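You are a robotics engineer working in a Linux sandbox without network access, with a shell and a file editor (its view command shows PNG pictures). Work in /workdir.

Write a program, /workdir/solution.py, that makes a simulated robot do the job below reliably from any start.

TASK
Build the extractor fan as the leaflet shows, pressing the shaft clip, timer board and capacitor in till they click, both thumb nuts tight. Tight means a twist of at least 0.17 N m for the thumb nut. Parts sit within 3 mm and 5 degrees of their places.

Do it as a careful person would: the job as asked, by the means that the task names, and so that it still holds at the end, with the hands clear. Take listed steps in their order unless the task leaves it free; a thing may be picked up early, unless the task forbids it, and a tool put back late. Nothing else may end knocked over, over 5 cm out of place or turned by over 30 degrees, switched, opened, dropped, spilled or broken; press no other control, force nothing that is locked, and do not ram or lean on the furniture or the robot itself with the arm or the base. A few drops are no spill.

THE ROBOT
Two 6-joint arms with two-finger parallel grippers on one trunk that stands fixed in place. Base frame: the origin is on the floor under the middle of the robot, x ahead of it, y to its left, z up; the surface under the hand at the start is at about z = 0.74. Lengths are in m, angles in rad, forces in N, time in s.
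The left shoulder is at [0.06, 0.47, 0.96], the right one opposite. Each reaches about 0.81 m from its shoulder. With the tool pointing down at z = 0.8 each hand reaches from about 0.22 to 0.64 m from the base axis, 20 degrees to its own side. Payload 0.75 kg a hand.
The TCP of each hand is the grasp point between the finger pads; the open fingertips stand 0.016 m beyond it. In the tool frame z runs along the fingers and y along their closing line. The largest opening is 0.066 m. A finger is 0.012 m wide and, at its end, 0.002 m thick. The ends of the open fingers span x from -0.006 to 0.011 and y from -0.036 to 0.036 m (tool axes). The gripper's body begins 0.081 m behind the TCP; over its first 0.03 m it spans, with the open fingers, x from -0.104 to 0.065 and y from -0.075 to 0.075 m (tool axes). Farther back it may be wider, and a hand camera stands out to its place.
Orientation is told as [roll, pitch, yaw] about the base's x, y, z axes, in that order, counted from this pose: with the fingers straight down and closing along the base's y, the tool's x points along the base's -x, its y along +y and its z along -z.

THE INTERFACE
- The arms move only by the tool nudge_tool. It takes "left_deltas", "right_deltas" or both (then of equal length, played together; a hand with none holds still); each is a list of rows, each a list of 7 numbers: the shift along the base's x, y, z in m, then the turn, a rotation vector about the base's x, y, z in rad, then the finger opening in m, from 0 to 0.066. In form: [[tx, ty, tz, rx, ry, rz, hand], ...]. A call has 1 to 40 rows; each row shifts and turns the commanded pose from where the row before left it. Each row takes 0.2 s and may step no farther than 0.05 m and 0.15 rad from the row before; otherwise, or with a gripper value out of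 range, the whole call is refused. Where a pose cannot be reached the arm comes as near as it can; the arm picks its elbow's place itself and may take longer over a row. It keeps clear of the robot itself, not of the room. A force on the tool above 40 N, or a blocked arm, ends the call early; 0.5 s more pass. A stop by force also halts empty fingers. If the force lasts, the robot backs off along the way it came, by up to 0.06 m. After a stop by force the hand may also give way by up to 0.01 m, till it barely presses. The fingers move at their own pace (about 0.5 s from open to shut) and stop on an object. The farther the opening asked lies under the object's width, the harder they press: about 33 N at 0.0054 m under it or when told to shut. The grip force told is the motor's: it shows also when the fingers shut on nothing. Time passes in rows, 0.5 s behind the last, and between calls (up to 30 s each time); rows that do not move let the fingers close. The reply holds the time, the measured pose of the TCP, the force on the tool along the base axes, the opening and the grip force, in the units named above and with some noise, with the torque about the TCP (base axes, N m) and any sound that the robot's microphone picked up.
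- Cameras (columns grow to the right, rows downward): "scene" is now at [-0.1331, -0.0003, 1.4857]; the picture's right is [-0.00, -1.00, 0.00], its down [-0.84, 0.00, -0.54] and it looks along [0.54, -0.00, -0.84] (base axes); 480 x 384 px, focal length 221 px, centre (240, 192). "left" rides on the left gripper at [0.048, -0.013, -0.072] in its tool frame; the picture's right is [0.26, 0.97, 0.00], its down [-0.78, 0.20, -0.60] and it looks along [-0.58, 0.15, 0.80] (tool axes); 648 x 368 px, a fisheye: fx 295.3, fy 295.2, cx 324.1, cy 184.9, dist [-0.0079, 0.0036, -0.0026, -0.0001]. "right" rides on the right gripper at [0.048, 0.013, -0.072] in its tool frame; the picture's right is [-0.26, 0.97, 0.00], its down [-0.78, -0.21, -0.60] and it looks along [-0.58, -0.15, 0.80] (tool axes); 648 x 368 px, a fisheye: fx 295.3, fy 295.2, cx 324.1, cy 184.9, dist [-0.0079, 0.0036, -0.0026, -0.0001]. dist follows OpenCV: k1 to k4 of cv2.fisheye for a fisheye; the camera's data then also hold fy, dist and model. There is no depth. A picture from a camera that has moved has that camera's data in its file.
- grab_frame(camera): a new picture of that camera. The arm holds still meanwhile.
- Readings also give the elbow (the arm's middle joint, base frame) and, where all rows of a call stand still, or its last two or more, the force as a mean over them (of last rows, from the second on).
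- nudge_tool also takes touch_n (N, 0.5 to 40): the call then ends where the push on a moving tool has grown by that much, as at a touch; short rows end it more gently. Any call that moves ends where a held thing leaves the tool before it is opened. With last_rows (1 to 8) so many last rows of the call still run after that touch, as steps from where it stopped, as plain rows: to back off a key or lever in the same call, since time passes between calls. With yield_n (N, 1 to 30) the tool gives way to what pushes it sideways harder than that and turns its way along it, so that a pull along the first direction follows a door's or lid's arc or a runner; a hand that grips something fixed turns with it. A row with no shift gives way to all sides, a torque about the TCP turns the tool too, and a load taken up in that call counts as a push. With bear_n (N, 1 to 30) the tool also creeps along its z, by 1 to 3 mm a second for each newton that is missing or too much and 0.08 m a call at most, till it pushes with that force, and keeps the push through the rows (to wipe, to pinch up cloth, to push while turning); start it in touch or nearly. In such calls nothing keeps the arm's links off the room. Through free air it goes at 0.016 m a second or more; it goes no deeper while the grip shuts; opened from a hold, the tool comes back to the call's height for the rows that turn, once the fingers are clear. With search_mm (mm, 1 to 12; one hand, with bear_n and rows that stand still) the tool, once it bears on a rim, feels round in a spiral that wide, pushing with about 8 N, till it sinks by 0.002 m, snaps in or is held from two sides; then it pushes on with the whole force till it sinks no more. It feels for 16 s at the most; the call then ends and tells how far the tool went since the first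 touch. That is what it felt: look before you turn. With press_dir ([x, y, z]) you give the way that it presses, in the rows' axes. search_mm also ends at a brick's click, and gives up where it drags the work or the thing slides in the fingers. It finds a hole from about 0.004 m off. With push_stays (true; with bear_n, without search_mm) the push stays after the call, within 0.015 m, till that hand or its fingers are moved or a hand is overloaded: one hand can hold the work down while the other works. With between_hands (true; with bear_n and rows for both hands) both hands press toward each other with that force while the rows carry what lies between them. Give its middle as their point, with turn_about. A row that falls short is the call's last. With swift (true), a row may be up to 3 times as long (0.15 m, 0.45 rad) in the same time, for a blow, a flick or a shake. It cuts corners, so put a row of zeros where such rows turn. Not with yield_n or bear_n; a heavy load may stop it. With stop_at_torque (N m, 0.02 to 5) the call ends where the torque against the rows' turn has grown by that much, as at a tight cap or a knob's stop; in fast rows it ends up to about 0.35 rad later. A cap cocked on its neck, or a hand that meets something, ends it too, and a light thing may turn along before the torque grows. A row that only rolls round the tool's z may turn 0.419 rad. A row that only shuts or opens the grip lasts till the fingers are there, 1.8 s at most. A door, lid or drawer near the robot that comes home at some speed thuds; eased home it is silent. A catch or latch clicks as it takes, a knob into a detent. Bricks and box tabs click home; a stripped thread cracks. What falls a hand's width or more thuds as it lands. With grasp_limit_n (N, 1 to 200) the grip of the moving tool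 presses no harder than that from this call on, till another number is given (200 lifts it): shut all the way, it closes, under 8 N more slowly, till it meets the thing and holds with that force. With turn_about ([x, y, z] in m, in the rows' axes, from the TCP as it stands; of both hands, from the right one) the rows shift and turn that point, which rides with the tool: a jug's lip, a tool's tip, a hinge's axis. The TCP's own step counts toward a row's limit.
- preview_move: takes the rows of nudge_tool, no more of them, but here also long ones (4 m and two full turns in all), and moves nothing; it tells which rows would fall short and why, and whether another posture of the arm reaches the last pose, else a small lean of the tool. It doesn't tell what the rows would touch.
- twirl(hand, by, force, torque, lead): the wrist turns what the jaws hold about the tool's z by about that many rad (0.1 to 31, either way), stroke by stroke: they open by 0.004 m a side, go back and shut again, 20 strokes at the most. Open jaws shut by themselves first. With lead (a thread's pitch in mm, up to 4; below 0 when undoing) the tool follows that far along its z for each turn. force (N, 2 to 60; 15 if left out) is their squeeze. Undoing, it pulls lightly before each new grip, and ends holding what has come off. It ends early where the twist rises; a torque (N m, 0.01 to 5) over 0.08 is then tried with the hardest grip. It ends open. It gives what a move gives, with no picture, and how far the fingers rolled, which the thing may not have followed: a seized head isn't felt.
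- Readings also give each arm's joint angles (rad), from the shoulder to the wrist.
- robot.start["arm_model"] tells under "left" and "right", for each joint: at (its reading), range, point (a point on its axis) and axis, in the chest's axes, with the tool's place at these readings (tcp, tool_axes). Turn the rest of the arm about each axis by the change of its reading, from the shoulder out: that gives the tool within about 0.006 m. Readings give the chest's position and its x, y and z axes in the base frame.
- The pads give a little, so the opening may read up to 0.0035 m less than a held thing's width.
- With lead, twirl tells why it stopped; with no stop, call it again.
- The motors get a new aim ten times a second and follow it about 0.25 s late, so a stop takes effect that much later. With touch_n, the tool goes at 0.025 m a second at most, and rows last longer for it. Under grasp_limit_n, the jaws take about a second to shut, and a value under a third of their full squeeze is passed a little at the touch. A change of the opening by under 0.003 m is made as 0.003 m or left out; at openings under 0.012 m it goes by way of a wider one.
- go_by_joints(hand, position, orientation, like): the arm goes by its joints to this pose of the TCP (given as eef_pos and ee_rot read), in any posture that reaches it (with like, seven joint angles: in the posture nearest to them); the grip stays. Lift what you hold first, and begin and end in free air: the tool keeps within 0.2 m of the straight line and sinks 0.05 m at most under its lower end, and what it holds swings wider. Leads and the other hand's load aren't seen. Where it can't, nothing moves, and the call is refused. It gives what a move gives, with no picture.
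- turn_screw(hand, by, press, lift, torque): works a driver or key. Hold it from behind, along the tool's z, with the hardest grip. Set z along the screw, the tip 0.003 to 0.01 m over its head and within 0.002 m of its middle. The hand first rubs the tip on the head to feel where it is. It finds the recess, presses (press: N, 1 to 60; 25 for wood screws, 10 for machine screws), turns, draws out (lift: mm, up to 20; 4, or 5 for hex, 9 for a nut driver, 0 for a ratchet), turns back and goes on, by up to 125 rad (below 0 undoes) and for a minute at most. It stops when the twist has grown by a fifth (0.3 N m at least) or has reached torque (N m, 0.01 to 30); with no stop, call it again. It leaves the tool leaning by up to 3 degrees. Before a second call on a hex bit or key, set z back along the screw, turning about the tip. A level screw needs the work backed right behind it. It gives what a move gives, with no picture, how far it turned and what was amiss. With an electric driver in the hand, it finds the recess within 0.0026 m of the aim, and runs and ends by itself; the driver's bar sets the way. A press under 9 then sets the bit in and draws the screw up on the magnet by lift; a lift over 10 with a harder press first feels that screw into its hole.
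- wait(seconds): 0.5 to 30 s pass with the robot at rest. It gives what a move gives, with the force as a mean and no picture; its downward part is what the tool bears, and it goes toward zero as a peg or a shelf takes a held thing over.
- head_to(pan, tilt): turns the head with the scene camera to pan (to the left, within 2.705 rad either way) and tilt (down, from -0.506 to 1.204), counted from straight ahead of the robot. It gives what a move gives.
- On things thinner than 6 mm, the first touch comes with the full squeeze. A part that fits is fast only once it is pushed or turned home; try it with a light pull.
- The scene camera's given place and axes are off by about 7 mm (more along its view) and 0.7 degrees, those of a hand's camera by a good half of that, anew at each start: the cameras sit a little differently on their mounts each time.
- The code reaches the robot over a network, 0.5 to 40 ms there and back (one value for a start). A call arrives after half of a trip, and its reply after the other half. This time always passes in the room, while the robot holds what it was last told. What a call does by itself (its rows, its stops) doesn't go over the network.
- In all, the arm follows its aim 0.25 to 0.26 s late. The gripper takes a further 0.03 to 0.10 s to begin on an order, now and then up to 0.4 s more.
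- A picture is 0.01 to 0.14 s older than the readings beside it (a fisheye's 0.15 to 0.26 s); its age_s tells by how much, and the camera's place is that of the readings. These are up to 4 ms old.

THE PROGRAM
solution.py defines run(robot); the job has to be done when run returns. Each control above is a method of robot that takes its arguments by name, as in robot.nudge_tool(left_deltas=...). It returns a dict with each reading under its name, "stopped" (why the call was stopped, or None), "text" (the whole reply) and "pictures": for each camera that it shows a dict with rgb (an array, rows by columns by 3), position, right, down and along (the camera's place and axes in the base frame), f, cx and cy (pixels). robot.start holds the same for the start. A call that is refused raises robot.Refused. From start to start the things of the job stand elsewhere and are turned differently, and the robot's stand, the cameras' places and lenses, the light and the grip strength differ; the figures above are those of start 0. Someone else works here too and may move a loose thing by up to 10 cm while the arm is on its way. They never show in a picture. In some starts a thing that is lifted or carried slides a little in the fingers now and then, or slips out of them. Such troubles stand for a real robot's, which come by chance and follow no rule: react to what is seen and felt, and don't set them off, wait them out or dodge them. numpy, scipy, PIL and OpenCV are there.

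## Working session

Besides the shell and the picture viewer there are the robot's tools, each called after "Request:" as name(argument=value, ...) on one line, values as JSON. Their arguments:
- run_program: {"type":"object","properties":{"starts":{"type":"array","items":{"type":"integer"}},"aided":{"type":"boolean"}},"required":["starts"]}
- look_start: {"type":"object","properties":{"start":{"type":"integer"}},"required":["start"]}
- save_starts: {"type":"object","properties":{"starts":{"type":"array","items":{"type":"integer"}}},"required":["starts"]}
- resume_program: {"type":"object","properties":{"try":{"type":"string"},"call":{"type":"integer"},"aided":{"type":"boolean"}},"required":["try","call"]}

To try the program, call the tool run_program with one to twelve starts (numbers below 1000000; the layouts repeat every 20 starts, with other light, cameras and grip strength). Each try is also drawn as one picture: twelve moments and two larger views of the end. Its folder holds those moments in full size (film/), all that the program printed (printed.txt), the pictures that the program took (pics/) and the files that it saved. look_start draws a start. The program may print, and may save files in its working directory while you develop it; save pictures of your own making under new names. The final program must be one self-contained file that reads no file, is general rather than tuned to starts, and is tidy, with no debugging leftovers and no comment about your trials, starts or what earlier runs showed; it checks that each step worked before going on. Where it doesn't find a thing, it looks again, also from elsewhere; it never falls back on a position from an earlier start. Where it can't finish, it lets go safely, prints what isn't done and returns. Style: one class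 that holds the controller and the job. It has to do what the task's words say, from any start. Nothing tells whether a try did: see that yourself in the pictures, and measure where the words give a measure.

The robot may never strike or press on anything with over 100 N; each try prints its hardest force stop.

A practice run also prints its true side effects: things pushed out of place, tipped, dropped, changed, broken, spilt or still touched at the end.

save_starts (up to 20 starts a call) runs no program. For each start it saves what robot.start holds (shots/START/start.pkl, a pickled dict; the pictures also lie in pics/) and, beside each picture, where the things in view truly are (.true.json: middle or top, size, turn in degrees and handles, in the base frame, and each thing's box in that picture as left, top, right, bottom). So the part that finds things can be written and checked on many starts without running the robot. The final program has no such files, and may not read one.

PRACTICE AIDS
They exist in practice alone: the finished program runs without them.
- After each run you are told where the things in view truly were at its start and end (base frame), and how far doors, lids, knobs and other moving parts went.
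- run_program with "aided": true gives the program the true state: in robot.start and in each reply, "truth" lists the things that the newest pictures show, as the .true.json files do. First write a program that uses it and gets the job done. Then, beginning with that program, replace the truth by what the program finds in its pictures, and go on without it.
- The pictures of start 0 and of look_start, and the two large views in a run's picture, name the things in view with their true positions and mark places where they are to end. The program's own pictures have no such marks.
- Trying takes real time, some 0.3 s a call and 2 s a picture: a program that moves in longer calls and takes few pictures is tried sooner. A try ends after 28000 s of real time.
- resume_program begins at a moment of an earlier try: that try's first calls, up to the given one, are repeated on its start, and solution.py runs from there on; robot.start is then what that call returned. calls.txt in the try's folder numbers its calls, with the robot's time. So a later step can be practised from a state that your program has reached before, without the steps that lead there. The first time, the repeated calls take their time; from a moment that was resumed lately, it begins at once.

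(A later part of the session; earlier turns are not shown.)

```bash
cd /workdir && cat src/f_job.py
```

```text
    # ------------------------------------------------------------ the job

    def place_housing(self):
        """Brings the housing to where the hands get at all its seats."""
        for _ in range(3):
            stand, in_way = self.choose_stand()
            if stand is self.where["housing"]:
                return
            for name in in_way:
                self.put_aside(name, stand, SHAPES["housing"]["solids"])
            self.set_down(self.bring("housing", stand, False), stand)
            self.housing_moves += 1
            for hand in HANDS:
                self.study_housing(hand, SIDES[:5])
            if not any(s["stand"] == self.housing_moves for s in self.sightings):
                raise self.Lost("housing")
            self.weed_sightings()
            if np.isfinite(self.judge_stand(self.where["housing"])[0]):
                return
        raise self.Failed("the housing could not be brought within reach")

    def preview_seat(self, hand, grip):
        """Measures the housing from where the hand will be with the cover, which then hides it."""
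        tool = self.options(hand, "cover", self.seat("cover"), self.maps("cover"), [grip], 8.0)[1][0]
        if not self.spot_housing(self.look_from(hand, within_reach(hand, raised(tool, 45))), (4, 4, 1, 0.3, 0.3, 2)):
            raise self.Lost("housing")

    def insert(self, hand, name):
        """Lowers the held part into its seat, feeling round if it lands on the edge; gives the tool's pose there."""
        point, entry, inside, _ = SEATS[name]
        turn = inv(self.seat(name)) @ self.posed(hand, self.seat(name))

        def target(height, shift=np.zeros(3)):
            return pose(shift + (0, 0, height)) @ self.seat(name) @ turn @ inv(self.held[hand][1])

        def align(sigma, shift):
            view = self.look(hand)
            self.check_hold(hand, view)
            if name != "cover" and not self.spot_housing(view, sigma):
                raise self.Lost("housing")
            self.settle(hand, target(entry + 12, shift), 1.0, 2)
            for slack in (0.4, 1.0, 1.8):
                if self.settle(hand, target(entry + 4, shift), slack, 5, self.held[hand][1][:3, 3]):
                    break

        self.travel(hand, within_reach(hand, target(max(entry + 24, 76 - point[2]))))
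        align((4, 4, 1, 0.3, 0.3, 2), PECKS[0])
        self.clicked = False
        for shift in PECKS:
            align((1, 1, 0.5, 0.2, 0.2, 0.5), shift)
            if norm((self.tool(hand) - target(0, shift))[:2, 3]) > 3:
                raise self.Failed(f"the hand does not get over the seat of the {name}")
            gap = self.lower(hand, target(-2, shift)) - 2
            if gap > inside - 0.5:
                gap = self.bear(hand, target(0, shift), 10)
            self.note("inserted", name, shift, gap)
            if gap < inside or self.clicked:
                return target(0, shift)
            self.move(hand, target(entry + 8, shift), 2)
        raise self.Failed(f"the {name} does not go into its seat")

    def hover(self, name, ways):
        """Brings a hand over the best of these ways to touch a fitted part; gives that hand and the tool's pose."""
        maps = margins(self.heights(name) - LEEWAY)
        costs = [self.options(hand, "housing", self.where["housing"], maps, ways, 0.0, 12.0)[0] for hand in HANDS]
        if not np.isfinite(np.min(costs)):
            raise self.Failed(f"no hand gets at the {name} to press it in")
        side, way = divmod(np.argmin(costs), len(ways))
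        hand, (tool, opening, _) = HANDS[side], ways[way]
        above = within_reach(hand, raised(self.where["housing"] @ tool, max(30, 105 - tool[2, 3])))
        if not self.spot_housing(self.look_from(hand, above), (4, 4, 1, 0.3, 0.3, 3)):
            raise self.Lost("housing")
        self.grip(hand, opening, 200)
        return hand, self.where["housing"] @ tool

    def look_back(self, hand):
        """Lifts the empty hand clear of the fan, opens it and takes a picture."""
        tool = self.tool(hand)
        if tool[2, 3] < TABLE + 105:
            self.move(hand, within_reach(hand, raised(tool, TABLE + 110 - tool[2, 3])), 10)
        self.grip(hand, OPEN)
        return self.look(hand)

    def level_mount(self, hand):
        """Presses the mount down by its wall, where it stands highest, till it is level; gives the last hand used."""
        for _ in range(5):
            view = self.look_back(hand)
            self.spot_housing(view, (3, 3, 1, 0.3, 0.3, 2))
            found = self.match(view, "mount", self.seat("mount"), (1, 1, 1.5, 5, 5, 1))
            error = inv(self.seat("mount")) @ found["place"]
            self.note("level", "mount", found)
            if found["match"] < 0.35 or (tilt_of(error) < 0.026 and error[2, 3] < 1):
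                break
            hand, tool = self.hover("mount", levellers(np.arctan2(-error[1, 2], -error[0, 2])))
            self.move(hand, raised(tool, 30), 12)
            if self.settle(hand, raised(tool, 16), 0.6, 4) or self.settle(hand, raised(tool, 16), 2.0, 4):
                self.move(hand, raised(tool, 3.5), 4)
                self.settle(hand, raised(tool, 3.5), 0.8, 2)
                self.grip(hand, 0, HANDLING["mount"][2])
                gap = self.bear(hand, tool, SEATS["mount"][3])
                self.note("tamped", "mount", gap, self.width(hand))
            self.let_go(hand)
        return hand

    def tamp(self, name):
        """Presses on a part with the fingertips till it clicks."""
        hand, tool = self.hover(name, tampers(name))
        self.settle(hand, raised(tool, 9), 0.5)
        self.lower(hand, raised(tool, -2), 4, 3)
        gap = self.bear(hand, tool, 31)
        self.note("tamped", name, gap, self.clicked)
        self.let_go(hand)

    def is_seated(self, hand, name):
        """Looks at a part that has been let go, from elsewhere too if need be; tells whether it is in its seat."""
        place, height = self.where[name], SEATS[name][1] if name in CLICKING else 4
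        doubt = 1 + abs(place[2, 3] - self.seat(name)[2, 3]) / 2
        for turn in (None, 0.0, 1.2, -1.2):
            tool = None if turn is None else self.vantage(hand, place[:3, 3], turn, 0, 170)
            view = self.look_back(hand) if tool is None else self.look_from(hand, tool)
            self.spot_housing(view, (3, 3, 1, 0.3, 0.3, 2))
            if self.spot(view, name, (1.5, 1.5, doubt, 1.5, 1.5, 1.5), 0.3):
                error = inv(self.seat(name)) @ self.where[name]
                self.note("seated", name, error[:3, 3], np.degrees(tilt_of(error)))
                if norm(error[:2, 3]) < 4 and -4 < error[2, 3] < height and tilt_of(error) < 0.12:
                    return True
        return False

    def put_in(self, name):
        """Fetches a part, puts it into its seat and presses on it; gives the hand that did it."""
        hand = next((h for h in HANDS if self.held[h]), None) or self.bring(name, self.seat(name), True)
        tool = self.insert(hand, name)
        gap = self.bear(hand, tool, SEATS[name][3])
        if gap > 2.5 and name not in ("mount", *NUTS):
            gap = self.bear(hand, tool, 26)
        self.note("pressed", name, gap, self.clicked)
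        self.release(hand)
        self.fitted.append(name)
        return self.level_mount(hand) if name == "mount" else hand

    def install(self, name):
        """Fits a part, and fits it anew if it does not sit right or does not click when it should."""
        for _ in range(3):
            hand = nearest_hand(self.where[name][:3, 3]) if name in self.fitted else self.put_in(name)
            done = self.is_seated(hand, name)
            if name in CLICKING:
                for _ in range(2):
                    if done and not self.clicked:
                        self.tamp(name)
                done = self.clicked
            if done:
                return
            self.note("NOT SEATED", name)
            if not self.turned.get(name):
                self.fitted.remove(name)
            if name in MARKS:
                self.orient([], name)
        raise self.Failed(f"the {name} does not click" if name in CLICKING else f"the {name} is not in its seat")

    def brace(self, name):
        """Lets one hand hold the fan by the other stud; gives the hand that is to turn this nut."""
        costs = self.brace_costs(name, self.where["housing"], self.maps(*NUTS))
        tools = self.where["housing"] @ braces(name)
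        if not np.isfinite(costs.min()):
            raise self.Failed(f"the hands don't get at {name} together")
        side, way = divmod(costs.argmin(), len(tools))
        hand = HANDS[1 - side]
        if not self.spot_housing(self.look_from(hand, within_reach(hand, raised(tools[way], 30))), (4, 4, 3, 0.3, 0.3, 2)):
            raise self.Lost("housing")
        tool = self.where["housing"] @ braces(name)[way]
        self.opening[hand] = 38.0
        self.settle(hand, raised(tool, 15), 0.8, 4)
        self.settle(hand, tool, 0.8, 4)
        self.grip(hand, 0, 200)
        self.note("brace", hand, costs.min(), lean_of(tool), self.width(hand), self.tool(hand)[:3, 3] - tool[:3, 3])
        self.press(hand, self.tool(hand), 9)
        return OTHER[hand]

    def roll(self, hand, point, start, end, learn=False):
        """Rolls the upright tool about a point from one spin to another; tells whether nothing stopped it."""
        spins = np.linspace(start, end, 2 + int(abs(end - start) / 0.14))[1:]
        return self.drive(hand, self.course(hand, [upright(hand, point, spin) for spin in spins]), learn=learn)

    def sight_nut(self, hand, name):
        """Looks at the cover from above a nut; gives the point at which the tool takes the nut."""
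        point = apply(self.where["housing"], SEATS[name][0])
        inward = self.where["housing"][:2, 3] - point[:2]
        spin = np.clip(wrap(np.arctan2(inward[1], inward[0]) - bearing(hand, point)), -STROKE, STROKE)
        self.opening[hand] = OPEN
        self.travel(hand, upright(hand, point + 55 * UP, spin))
        if not self.spot_housing(self.look(hand), (4, 4, 3, 0.3, 0.3, 1.5)):
            raise self.Lost("housing")
        self.opening[hand] = 38.0
        self.roll(hand, point + 45 * UP, spin, STROKE + 0.5, True)
        return apply(self.where["housing"], SEATS[name][0]) + 14.5 * UP

    def stroke(self, hand, name, point, idle):
        """Turns a nut till the wrist is at its end, or is drawn aside; tells whether the nut held the fingers back."""
        spin, twists, peak = STROKE, self.twists[name], 0.0
        while spin > 0.01 - STROKE:
            step = min(0.15 if max(twists) > 0.13 else 0.3 if self.turned[name] > 32 else 1.1, spin + STROKE)
            if not self.roll(hand, point, spin, spin - step):
                return True
            spin, self.turned[name] = spin - step, self.turned[name] + step
            twists.append(self.reading[hand + "_torque"][2] - idle)
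            peak, drift = max(peak, twists[-1]), norm((self.tool(hand)[:3, 3] - point)[:2])
            self.note("turn", name, self.turned[name], spin, twists[-1], self.width(hand), self.tool(hand)[:3, 3] - point, self.reading[OTHER[hand] + "_mean force"])
            if peak > TIGHT or peak > max(twists[-1] + 0.06, 0.16) or drift > (3.5 if peak > 0.16 else 5):
                break
        return peak > 0.16

    def is_tight(self, name):
        """Whether a nut has taken the full twist once, or nearly that three times."""
        return max(self.twists[name]) > TIGHT or sum(twist > SNUG for twist in self.twists[name]) > 2

    def screw(self, hand, name):
        """Turns a nut, stroke by stroke, till it is tight or the fingers keep slipping."""
        point = middle = self.sight_nut(hand, name)
        self.roll(hand, point + 18 * UP, STROKE + 0.5, STROKE)
        idle, slips = np.mean([self.call("wait", seconds=0.5)[hand + "_torque"][2] for _ in range(8)]), 0
        while self.turned[name] < 70 and slips < 4:
            self.settle(hand, upright(hand, middle, STROKE), 0.6, 4)
            if self.grip(hand, 0, 200) < 19:
                self.note("slipped", self.width(hand))
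                return
            if self.stroke(hand, name, point, idle):
                slips += 1
            else:
                middle = np.r_[(apply(self.tool(hand), (0, 0, 8)) + middle)[:2] / 2, point[2]]
            if self.is_tight(name):
                return
            self.grip(hand, 38)
            self.roll(hand, middle, wrap(heading_of(self.tool(hand)) - bearing(hand, point)), STROKE, True)

    def fasten(self, name):
        """Puts a thumb nut on its stud and screws it tight while the other hand holds the fan."""
        for _ in range(4):
            self.install(name)
            hand = self.brace(name)
            try:
                self.screw(hand, name)
            finally:
                for each in (hand, OTHER[hand]):
                    self.let_go(each, 14)
                self.where[name] = self.seat(name)
            self.note("tightened", name, np.array(self.twists[name][-4:]), max(self.twists[name]))
            if self.is_tight(name):
                return

    def check_nuts(self):
        for name in NUTS:
            if not self.is_tight(name):
                raise self.Failed(f"{name} took a twist of only {max(self.twists[name]):.2f} N m")

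    def persist(self, step, *arguments):
        """Does a step; looks for whatever goes astray in it and tries again."""
        for _ in range(14):
            try:
                return step(*arguments)
            except self.Lost as lost:
                self.note("LOST", lost.args[0])
                self.find_again(lost.args[0])
        raise self.Failed("things keep going astray")

    def withdraw(self):
        """Puts down what is still held and takes both hands away."""
        for hand in HANDS:
            try:
                if self.held[hand]:
                    self.put_back(hand)
                self.park(hand)
            except self.Failed as reason:
                print(f"The {hand} hand could not withdraw: {reason}")

    def build(self):
        steps = [("finding the parts", self.find_parts), ("placing the housing", self.place_housing),
                 *[(f"fitting the {name}", self.fasten if name in NUTS else self.install, name) for name in SEATS],
                 ("getting both nuts tight", self.check_nuts)]
        for number, (_, *step) in enumerate(steps):
            try:
                self.persist(*step)
            except self.Failed as reason:
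                print(f"Stopped, as {reason}. Not done: {', '.join(label for label, *_ in steps[number:])}.")
                break
        else:
            print("The fan is built.")
        self.withdraw()
```

```bash
cd /workdir && cat src/de_plan.py src/b_shapes.py
```

```text
    # ------------------------------------------------------------ planning

    def heights(self, *without, things=None):
        things = self.where if things is None else things
        return relief([(flat(0, 0), PLATFORM + LEAFLET)] + [(place, SHAPES[kind_of(name)]["solids"])
                                                            for name, place in things.items() if name not in without])

    def maps(self, *without, things=None):
        return margins(self.heights(*without, things=things))

    def options(self, hand, name, place, maps, grips, room=14.0, lean_cost=2.0):
        """For each grasp of a part at a place: the least cost and the tool pose that has it."""
        tools = equivalents(name, place)[None] @ np.array([grip[0] for grip in grips])[:, None]
        level = np.abs(tools[..., 2, 1]) < 0.14
        costs = np.full(level.shape, np.inf)
        if level.any():
            costs[level] = effort(hand, tools[level]) + lean_cost * lean_of(tools[level]) ** 2
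        least, chosen = np.full(len(grips), np.inf), tools[:, 0].copy()
        for i in np.flatnonzero(np.isfinite(costs.min(1))):
            skin = finger_skin(min(OPEN, grips[i][1] + room))
            for k in np.argsort(costs[i]):
                if costs[i, k] >= least[i]:
                    break
                tight, roomy, wide = (headroom(heights, apply(tools[i, k], points))
                                      for heights, points in zip(maps, (skin, skin, HAND_SKIN)))
                cost = costs[i, k] + (np.inf if tight < 0.3 or wide < 4 else (roomy < 0.3) + 0.5 * (wide < 15))
                if cost < least[i]:
                    least[i], chosen[i] = cost, tools[i, k]
        return least + [grip[2] for grip in grips], chosen

    def rate(self, name, place, maps, *terms):
        """The cost of every grasp of a part at a place, the left hand's first."""
        return np.concatenate([self.options(hand, name, place, maps, grasps(name), *terms)[0] for hand in HANDS])

    def rate_seat(self, name, seat, maps):
        return self.rate(name, seat, maps, 8.0, 12.0 if HANDLING[kind_of(name)][3] > 2 else 4.0)

    def route(self, name, goal, seated):
        """The first leg of the best way to the goal, by regrasping on the table if need be.

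        It gives the hand, the grasp, the place to go to and whether that is the goal."""
        maps, places = self.maps(name), [self.where[name], goal]
        costs = [self.rate(name, places[0], maps), self.rate_seat(name, goal, maps) if seated else self.rate(name, goal, maps)]
        if not np.isfinite(costs[0].min() + costs[1].min()):
            raise self.Failed(f"no hand gets at the {name} or at its place")
        if (costs[0] + costs[1]).min() > costs[0].min() + costs[1].min() + RELAY_COST:
            places += free_places(name, self.heights(name))
            costs += [self.rate(name, place, maps) + 0.2 for place in places[2:]]
        costs, spots = np.array(costs), np.array([place[:2, 3] for place in places])
        legs = np.array([(cost + costs).min(1) + norm(spots - spot, axis=1) / 600 for cost, spot in zip(costs, spots)])
        totals, before = dijkstra(legs + RELAY_COST, indices=0, return_predecessors=True)
        if not np.isfinite(totals[1]):
            raise self.Failed(f"there is no way to carry the {name}")
        first = 1
        while before[first] != 0:
            first = before[first]
        side, grip = divmod((costs[0] + costs[first]).argmin(), len(grasps(name)))
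        self.note("route", name, HANDS[side], grip, totals[1], places[first][:3, 3], first == 1)
        return HANDS[side], grasps(name)[grip], places[first], first == 1

    def best_rest(self, name, heights, grips=None, hands=HANDS):
        """The free place to which a part is most easily brought with one of these grasps; None if there is none."""
        maps, places = margins(heights - (0 if grips is None else LEEWAY)), free_places(name, heights)
        if grips is None:
            grips, start = grasps(name), self.where[name]
            lifts = self.rate(name, start, self.maps(name))
        else:
            lifts, start = 0.0, self.tool(hands[0])
        costs = [(lifts + np.concatenate([self.options(hand, name, place, maps, grips)[0] for hand in hands])).min()
                 + norm(place[:2, 3] - start[:2, 3]) / 600 for place in places]
        return places[np.argmin(costs)] if np.isfinite(min(costs, default=np.inf)) else None

    def nut_work(self, name, stands):
        """For each place of the housing, turning hand and brace of the other hand: the cost of tightening a nut."""
        studs, holds = stands @ pose(SEATS[name][0]), stands[:, None] @ braces(name)
        wrists, costs = holds[..., :2, 3] - HAND_LENGTH * holds[..., :2, 2], []
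        for hand in HANDS:
            turning = np.min([effort(hand, studs @ tool_at((0, 0, 15), heading)) for heading in (0, 2.1, 4.2)], 0)
            apart = np.min([norm(first[:, None] - second, axis=2) for first in arm_line(hand, studs[:, :2, 3])
                            for second in arm_line(OTHER[hand], wrists)], 0)
            costs.append(2 * turning[:, None] + effort(OTHER[hand], holds) + shortfall(apart, 200, 160)
                         + shortfall(studs[:, :1, 3], 250, 222) + shortfall(wrists[..., 0], 200, 110))
        return np.stack(costs, 1)

    def brace_costs(self, name, stand, maps):
        """The same for one place of the housing, with regard to what stands about."""
        room = headroom(maps[2], np.array([apply(tool, HAND_SKIN) for tool in stand @ braces(name)]))
        return self.nut_work(name, stand[None])[0] + shortfall(room, 16, 4)

    def rough_costs(self, name, goals, lean_cost):
        """The cost of carrying a part to each of many goals, by the arms' reach alone."""
        grips = grasps(name)
        picks = self.rate(name, self.where[name], self.maps(things={})).reshape(2, -1)
        turns = equivalents(name, np.eye(4))[::max(1, HANDLING[kind_of(name)][3] // 3)]
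        upright = [i for i, grip in enumerate(grips) if lean_of(grip[0]) < 0.1][:4]
        direct, best = np.full((2, len(goals)), np.inf)
        for hand, pick in zip(HANDS, picks):
            for i in {*upright, *[i for i in np.argsort(pick)[:3 if len(turns) > 2 else 10] if np.isfinite(pick[i])]}:
                cost = effort(hand, goals[:, None] @ (turns @ grips[i][0])).min(1) + lean_cost * lean_of(grips[i][0]) ** 2
                direct, best = np.minimum(direct, pick[i] + cost), np.minimum(best, cost)
        return np.minimum(direct, best + min(picks.min(), 9) + 2 * RELAY_COST) if rests(name, 0, 0) else direct

    def crowded(self, name, stands):
        """For each place of the housing: whether this thing lies in its way."""
        points = apply(self.where[name], footprint(name))[:, :2]
        points = cv2.convexHull(points.astype(np.float32))[:, 0]
        points = np.vstack([points, (points + np.roll(points, 1, 0)) / 2, points.mean(0)])
        own = (points - stands[:, None, :2, 3]) @ stands[:, :2, :2]
        return (np.abs(own - (0, 11.5)) < (90 + 18, 86.5 + 18)).all(2).any(1)

    def judge_stand(self, stand):
        """The cost of the job with the housing at this place, and the parts that have to make way first."""
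        things, total, in_way = {**self.where, "housing": stand}, 0.0, []
        for name in SEATS:
            maps = self.maps(name, things=things)
            pick, seat = self.rate(name, things.pop(name), maps), self.rate_seat(name, stand @ pose(SEATS[name][0]), maps)
            moved = stand is not self.where["housing"]
            if not np.isfinite(pick.min()) and not np.isfinite(self.rate(name, self.where[name], self.maps(name, "housing", things=things)).min()):
                pick = self.rate(name, self.where[name], self.maps(things={}))
            elif moved and (self.crowded(name, stand[None])[0] or not np.isfinite(pick.min())):
                in_way.append(name)
                pick = self.rate(name, self.where[name], self.maps(name)) + 2 * RELAY_COST
            total += min((pick + seat).min(), pick.min() + seat.min() + 2 * RELAY_COST if rests(name, 0, 0) else np.inf)
            if name in CLICKING:
                total += min(self.options(hand, "housing", stand, maps, tampers(name), 0.0, 12.0)[0].min() for hand in HANDS)
            if name in NUTS:
                total += self.brace_costs(name, stand, maps).min()
                total += np.mean([min(self.brace_costs(name, stand @ drift, maps).min(), 20) for drift in DRIFTS])
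            if not np.isfinite(total):
                break
        return total, in_way

    def rank_stands(self, stands):
        """The best of these places for the housing: for each the cost, the parts in its way and the place."""
        here = self.where["housing"]
        costs = norm(stands[:, :2, 3] - here[:2, 3], axis=1) / 600
        for name in (*SEATS, "holder"):
            costs += self.crowded(name, stands) * (1e3 if name in (*STANDING, "holder") else 2 * RELAY_COST)
        costs += 1e3 * ((footprint("housing") @ stands[:, 0, :3].T + stands[:, 0, 3]).min(0) < 200)
        for name in (*STANDING, *NUTS, "housing", "cover", "motor", "capacitor", "filter"):
            stands, costs = stands[costs < 1e3], costs[costs < 1e3]
            if not len(stands):
                return []
            if name in NUTS:
                costs += self.nut_work(name, stands).min((1, 2))
            elif name == "housing":
                costs += self.rough_costs(name, stands, 2.0)
            else:
                costs += self.rough_costs(name, stands @ pose(SEATS[name][0]), 4.0) * (4 if name == "motor" else 1)
        choices, lifts = [], self.rate("housing", here, self.maps("housing"))
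        while len(choices) < 40 and costs.min() < 1e3 and sum(choice[0] < 1e3 for choice in choices) < 10:
            stand = stands[costs.argmin()]
            costs[np.abs(stands - stand)[:, :2].max(1)[:, [0, 3]].dot((1 / 0.3, 1 / 35)) < 1] = np.inf
            total, in_way = self.judge_stand(stand)
            drops = self.rate("housing", stand, self.maps("housing", *in_way))
            carry = min((lifts + drops).min(), lifts.min() + drops.min() + 4 * RELAY_COST)
            choices.append((total + carry + 2 * RELAY_COST, in_way, stand))
        return choices

    def choose_stand(self):
        """The best place for the housing, and the parts that have to make way for it."""
        grid = corners(range(295, 500, 20), range(-240, 361, 30), np.arange(24) * np.pi / 12)
        choices = [(*self.judge_stand(self.where["housing"]), self.where["housing"])]
        for shift in corners((0, 10), (0, 15), (0, np.pi / 24)):
            choices += self.rank_stands(np.array([flat(*spot) for spot in grid + shift]))
            if sum(choice[0] < 1e3 for choice in choices) >= 8:
                break
        total, in_way, stand = min(choices, key=lambda choice: choice[0])
        self.note("stand", stand[:2, 3], np.degrees(yaw_of(stand)), in_way, total, np.array([c[0] for c in choices]))
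        if not np.isfinite(total):
            raise self.Failed("there is no place for the housing at which the hands can fit every part")
        return stand, in_way

# ---------------------------------------------------------------- models of the parts
# An edge is a row: point, tangent, a vector across it, kind. A BAR is a bright strip and a SLOT a dark one,
# that vector being the half width. A STEP is a change of any sort. The other kinds tell how the picture
# changes along the vector: it gets brighter, darker, or takes on a colour.
BAR, SLOT, STEP, RISE, FALL, RED, GREEN, BLUE, ORANGE = range(9)
CONTRAST = np.array([(1, 0, 0), (-1, 0, 0), (0, 0, 0), (1, 0, 0), (-1, 0, 0),
                     (0, 0.3, -1), (0, -0.3, 1), (0, -1, 0), (0, 1, 0.5)])
UP = np.array([0.0, 0.0, 1.0])


def line(start, end, across=UP, kind=STEP, pitch=3.0):
    start, end = np.array(start, float), np.array(end, float)
    count = max(2, int(norm(end - start) / pitch))
    points = start + np.outer((np.arange(count) + 0.5) / count, end - start)
    return np.c_[points, np.tile(np.r_[(end - start) / norm(end - start), across, kind], (count, 1))]


def arc(radius, z, across=-1.0, kind=STEP, centre=(0, 0), count=48, start=0, end=360):
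    out = circle(1, 0, (0, 0), count, start, end)
    points = circle(radius, z, centre, count, start, end)
    return np.c_[points, -out[:, 1], out[:, 0], out[:, 2], out * across, np.full(count, kind)]


def frame(x, y, z, across=-1.0, kind=STEP, pitch=3.0):
    return np.vstack([line((3 - x, s * y, z), (x - 3, s * y, z), (0, s * across, 0), kind, pitch) for s in (-1, 1)]
                     + [line((s * x, 3 - y, z), (s * x, y - 3, z), (s * across, 0, 0), kind, pitch) for s in (-1, 1)])


def creases(edges, face):
    """Edges between a face and the side that their vector points away from; they count where they are an outline."""
    return np.c_[edges, np.tile(face, (len(edges), 1))]


def plate(border, face, kind, pitch=1.5):
    """The creases of a flat plate; face is half its thickness and the border runs clockwise about it."""
    face, rows = np.array(face, float), []
    for start, end in border:
        inward = np.cross(np.subtract(end, start), face)
        for side in (-face, face):
            rows.append(creases(line(start + side, end + side, inward / norm(inward), kind, pitch), side / norm(side)))
    return np.vstack(rows)


def model(edges=(), solids=(), drums=(), outlines=(), fuzz=0.8):
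    """A shape: its edges, what hides them, upright drums (radius, low, high, kind) and creases.

    fuzz tells by how many pixels its edges may stray in a picture."""
    outlines = list(outlines)
    for radius, low, high, kind in drums:
        count = int(np.clip(4 * radius, 12, 64))
        outlines += [creases(arc(radius, z, -1, kind, count=count), face) for z, face in ((low, -UP), (high, UP))]
    return {"edges": np.vstack([np.zeros((0, 10)), *edges]), "solids": list(solids), "drums": list(drums),
            "creases": np.vstack([np.zeros((0, 13)), *outlines]), "fuzz": fuzz}


def outline(shape, eye):
    """The edges of a shape together with its outline as it looks from the eye."""
    rows = shape["creases"].copy()
    sight = eye - rows[:, :3]
    rim = ((sight * rows[:, 6:9]).sum(1) < 0) != ((sight * rows[:, 10:]).sum(1) > 0)
    rows[:, 6:9] -= rows[:, 10:]
    edges = [shape["edges"], rows[rim, :10]]
    for radius, low, high, kind in shape["drums"]:
        if norm(eye[:2]) > 1.1 * radius:
            for side in (-1, 1):
                angle = np.arctan2(eye[1], eye[0]) + side * np.arccos(radius / norm(eye[:2]))
                out = np.array([np.cos(angle), np.sin(angle), 0])
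                edges.append(line(radius * out + (low + 1) * UP, radius * out + (high - 1) * UP, -out, kind, 1.5))
    return np.vstack(edges)


AXIS = (-22.0, 0.0)
SOCKET = (60.0, 26.0)
STUDS = ((75.0, 60.0), (-75.0, -60.0))

RIM = [frame(88.75, 73.75, 52, 1.25, BAR), arc(55.7, 56.3, 1.1, BAR, AXIS, 80, -178, 88),
       line((-74.3, 3, 50.3), (-74.3, 70, 50.3), (1.25, 0, 0), BAR),
       line((-23.5, 60, 50.3), (-23.5, 70, 50.3), (1.25, 0, 0), BAR),
       line((-69, 98.1, 43.3), (-28, 98.1, 43.3), (0, -1, 0), RISE),
       line((-72, 78, 43.3), (-72, 95, 43.3), (1, 0, 0), RISE),
       line((-25.1, 78, 43.3), (-25.1, 95, 43.3), (-1, 0, 0), RISE),
       *[arc(5.5, 69.6, -1, RISE, stud, 12) for stud in STUDS]]
FITTINGS = [arc(51.5, 51, 1.5, BAR, AXIS, 40, -178, 88), arc(25, 11.4, 1.1, BAR, AXIS, 40),
            arc(14.7, 20.3, 1, BAR, SOCKET, 24), line((65.6, -8, 18.8), (65.6, -58, 18.8), (1, 0, 0), RISE),
            line((52, -8, 5), (52, -58, 5), (-1, 0, 0), RISE), line((54, -4.1, 18.8), (65, -4.1, 18.8), (0, 1, 0), RISE)]
WALLS = [*[box((-90, 90), (s * 72.5, s * 75), (0, 52)) for s in (-1, 1)],
         *[box((s * 87.5, s * 90), (-75, 75), (0, 52)) for s in (-1, 1)],
         *tube(53.7, 57, 0, 56.3, AXIS, -180, 90), *tube(50.5, 54, 0, 50.5, AXIS, -180, 90),
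         box((-75.6, -73), (0, 73), (0, 50.3)), box((-24.8, -22.2), (52, 73), (0, 50.3)),
         *[drum(5.5, 0, 69.6, stud) for stud in STUDS], *[drum(3, 69, 84, stud) for stud in STUDS],
         box((-72, -25), (75, 98), (0, 43.3)), box((-90, 90), (-75, 75), (0, 4))]
SLOTS = [(a, b, 9.5 * row) for a, b in ((-62, -24.3), (-20, 20), (24.3, 62)) for row in range(-6, 7)
         if a != -20 or abs(row) > 2]
FLAP_BORDER = [((22.7, 0, 2), (22.7, 0, 44)), ((22.7, 0, 44.5), (17.5, 0, 44.5)), ((15.7, 0, 46), (13.4, 0, 58)),
               ((9, 0, 62), (-9, 0, 62)), ((-13.4, 0, 58), (-15.7, 0, 46)), ((-17.5, 0, 44.5), (-22.7, 0, 44.5)),
               ((-22.7, 0, 44), (-22.7, 0, 2))]
BOARD_BORDER = [((0, -25, 1), (0, -25, 58)), ((0, -25, 58), (0, 25, 58)), ((0, 25, 58), (0, 25, 1))]

SHAPES = {
    "housing": model(RIM + FITTINGS, WALLS),
    "mount": model([], tube(18.7, 23, 0, 17.3), [(23, 0, 17.3, FALL)],
                   [creases(arc(18.7, z, 1, FALL, count=32), face) for z, face in ((0.6, -UP), (17.3, UP))], 1.3),
    "motor": model([arc(18, 20.4), arc(7, 21.3, -1, ORANGE, count=24)], [drum(18, 0, 20.4), drum(3, 0, 46)],
                   [(2.9, 23, 45.8, STEP)]),
    "impeller": model([arc(38.2, 21, -1, STEP, count=64), arc(35.5, 21, 1, RISE), arc(8, 16, -1, RISE, count=24),
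                       arc(3.1, 16, 1, RISE, count=12)], [drum(8, 0, 16), *tube(31, 37, 0, 20), drum(38, 0, 2)],
                      [(38.2, 0, 21, BLUE)]),
    "clip": model([], [drum(7.4, 0, 12)], [(7.4, 0, 11.7, RED)]),
    "capacitor": model([arc(11, 54, 1, RISE, count=32)], [drum(12.5, 0, 54)], [(12.7, 0, 54, STEP)]),
    "ring": model([arc(53.2, 2.4, count=64), arc(24.95, 14, 1.2, BAR), arc(23.75, 0)],
                  [*tube(23.8, 26.1, 0, 14), *tube(24, 53, 0, 2.4)]),
    "filter": model([arc(26.5, 14, -1, RISE, count=64)], [drum(29, 0, 14)], [(29, 0, 14, FALL)]),
    "nut": model([arc(12.2, 14, -1, RISE), arc(2.5, 14, 1, RISE, count=20)], [drum(12, 0, 14)]),
    "flap": model([], [box((-22.7, 22.7), (-1.5, 1.5), (0, 44.5)), box((-13, 13), (-1.5, 1.5), (0, 62))],
                  outlines=[plate(FLAP_BORDER, (0, 1.5, 0), ORANGE)]),
    "board": model([], [box((-0.8, 0.8), (-25, 25), (0, 58)), box((0, 12), (-21, -3), (18, 30)),
                        box((0, 8), (4, 20), (18, 36))], [], [plate(BOARD_BORDER, (0.8, 0, 0), GREEN)], 1.2),
    "cover": model([frame(92.8, 77.8, 26.3, -1, RISE, 4), *[arc(2.8, 26.3, 1, RISE, stud, 10) for stud in STUDS],
                    *[line((a + 2, y, 26.3), (b - 2, y, 26.3), (0, 1.8, 0), SLOT, 8) for a, b, y in SLOTS],
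                    *[line((x, y - 1, 26.3), (x, y + 1, 26.3), (side, 0, 0), RISE)
                      for a, b, y in SLOTS for x, side in ((a, -1), (b, 1))]],
                   [box((-93, 93), (-78, 78), (0, 26.3)), drum(17.2, 0, 41)]),
    "holder": model([frame(40, 45, 10)], [box((-40, 40), (-45, 45), (0, 10)), box((-19, 19), (-30, -15), (0, 24)),
                                          box((-19, 19), (15, 32), (0, 24))]),
}

FINGER = [np.vstack([corners((-3, 7), (0, 1.5), (16,)), corners((-27, 17), (3, 22), (-36,))]),
          np.vstack([corners((-27, 17), (3, 22), (-33,)), corners((-35, 26), (4, 25), (-44, -70))])]


FINGER_SKIN = np.array([(x, y, z) for z in range(16, -72, -4) for y in np.linspace(0, min(2.5 + 0.37 * (16 - z), 26), 3)
                        for x in np.linspace(max(-4 - 0.45 * (16 - z), -36), min(8 + 0.25 * (16 - z), 27), 5)])
HAND_SKIN = np.vstack([corners(np.linspace(-38, 32, 6), np.linspace(-77, 77, 11), (-79, -96)),
                       corners(np.linspace(-110, 65, 13), np.linspace(-30, 30, 5), (-81, -96, -111)),
                       corners((45, 60), (-25, 0, 25), (-68,)), *[circle(50, z) for z in range(-130, -260, -25)]])


def fingers(width):
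    return [solid((piece + (0, width / 2, 0)) * (1, side, 1)) for piece in FINGER for side in (-1, 1)]


def finger_skin(width):
    return np.vstack([(FINGER_SKIN + (0, width / 2, 0)) * (1, side, 1) for side in (-1, 1)])


# ---------------------------------------------------------------- the room as a map of heights

CELL = 2.0


def relief(things):
    """Heights over a grid on the table, from pairs of a place and solids."""
    heights = np.full((1000, 500), TABLE, np.float32)
    for points in sorted((apply(place, s[1]) for place, solids in things for s in solids), key=lambda p: p[:, 2].max()):
        cells = np.round((points[:, :2] + (0, 1000)) / CELL * 16).astype(np.int32)
        cv2.fillConvexPoly(heights, cv2.convexHull(cells), float(points[:, 2].max()), shift=4)
    return heights


def widened(heights, margin):
    size = 2 * int(round(margin / CELL)) + 1
    return cv2.dilate(heights, cv2.getStructuringElement(cv2.MORPH_ELLIPSE if size < 12 else cv2.MORPH_RECT, (size, size)))


def margins(heights):
    """The map widened for the fingers (tightly and roomily) and for the rest of the hand."""
    return [widened(heights, margin) for margin in (2, 6, 8)]


def headroom(heights, points):
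    """How far the lowest of the points is above the map."""
    cells = np.round((points[..., :2] + (0, 1000)) / CELL).astype(int)
    return (points[..., 2] - heights[cells[..., 1].clip(0, 999), cells[..., 0].clip(0, 499)]).min(-1)
```

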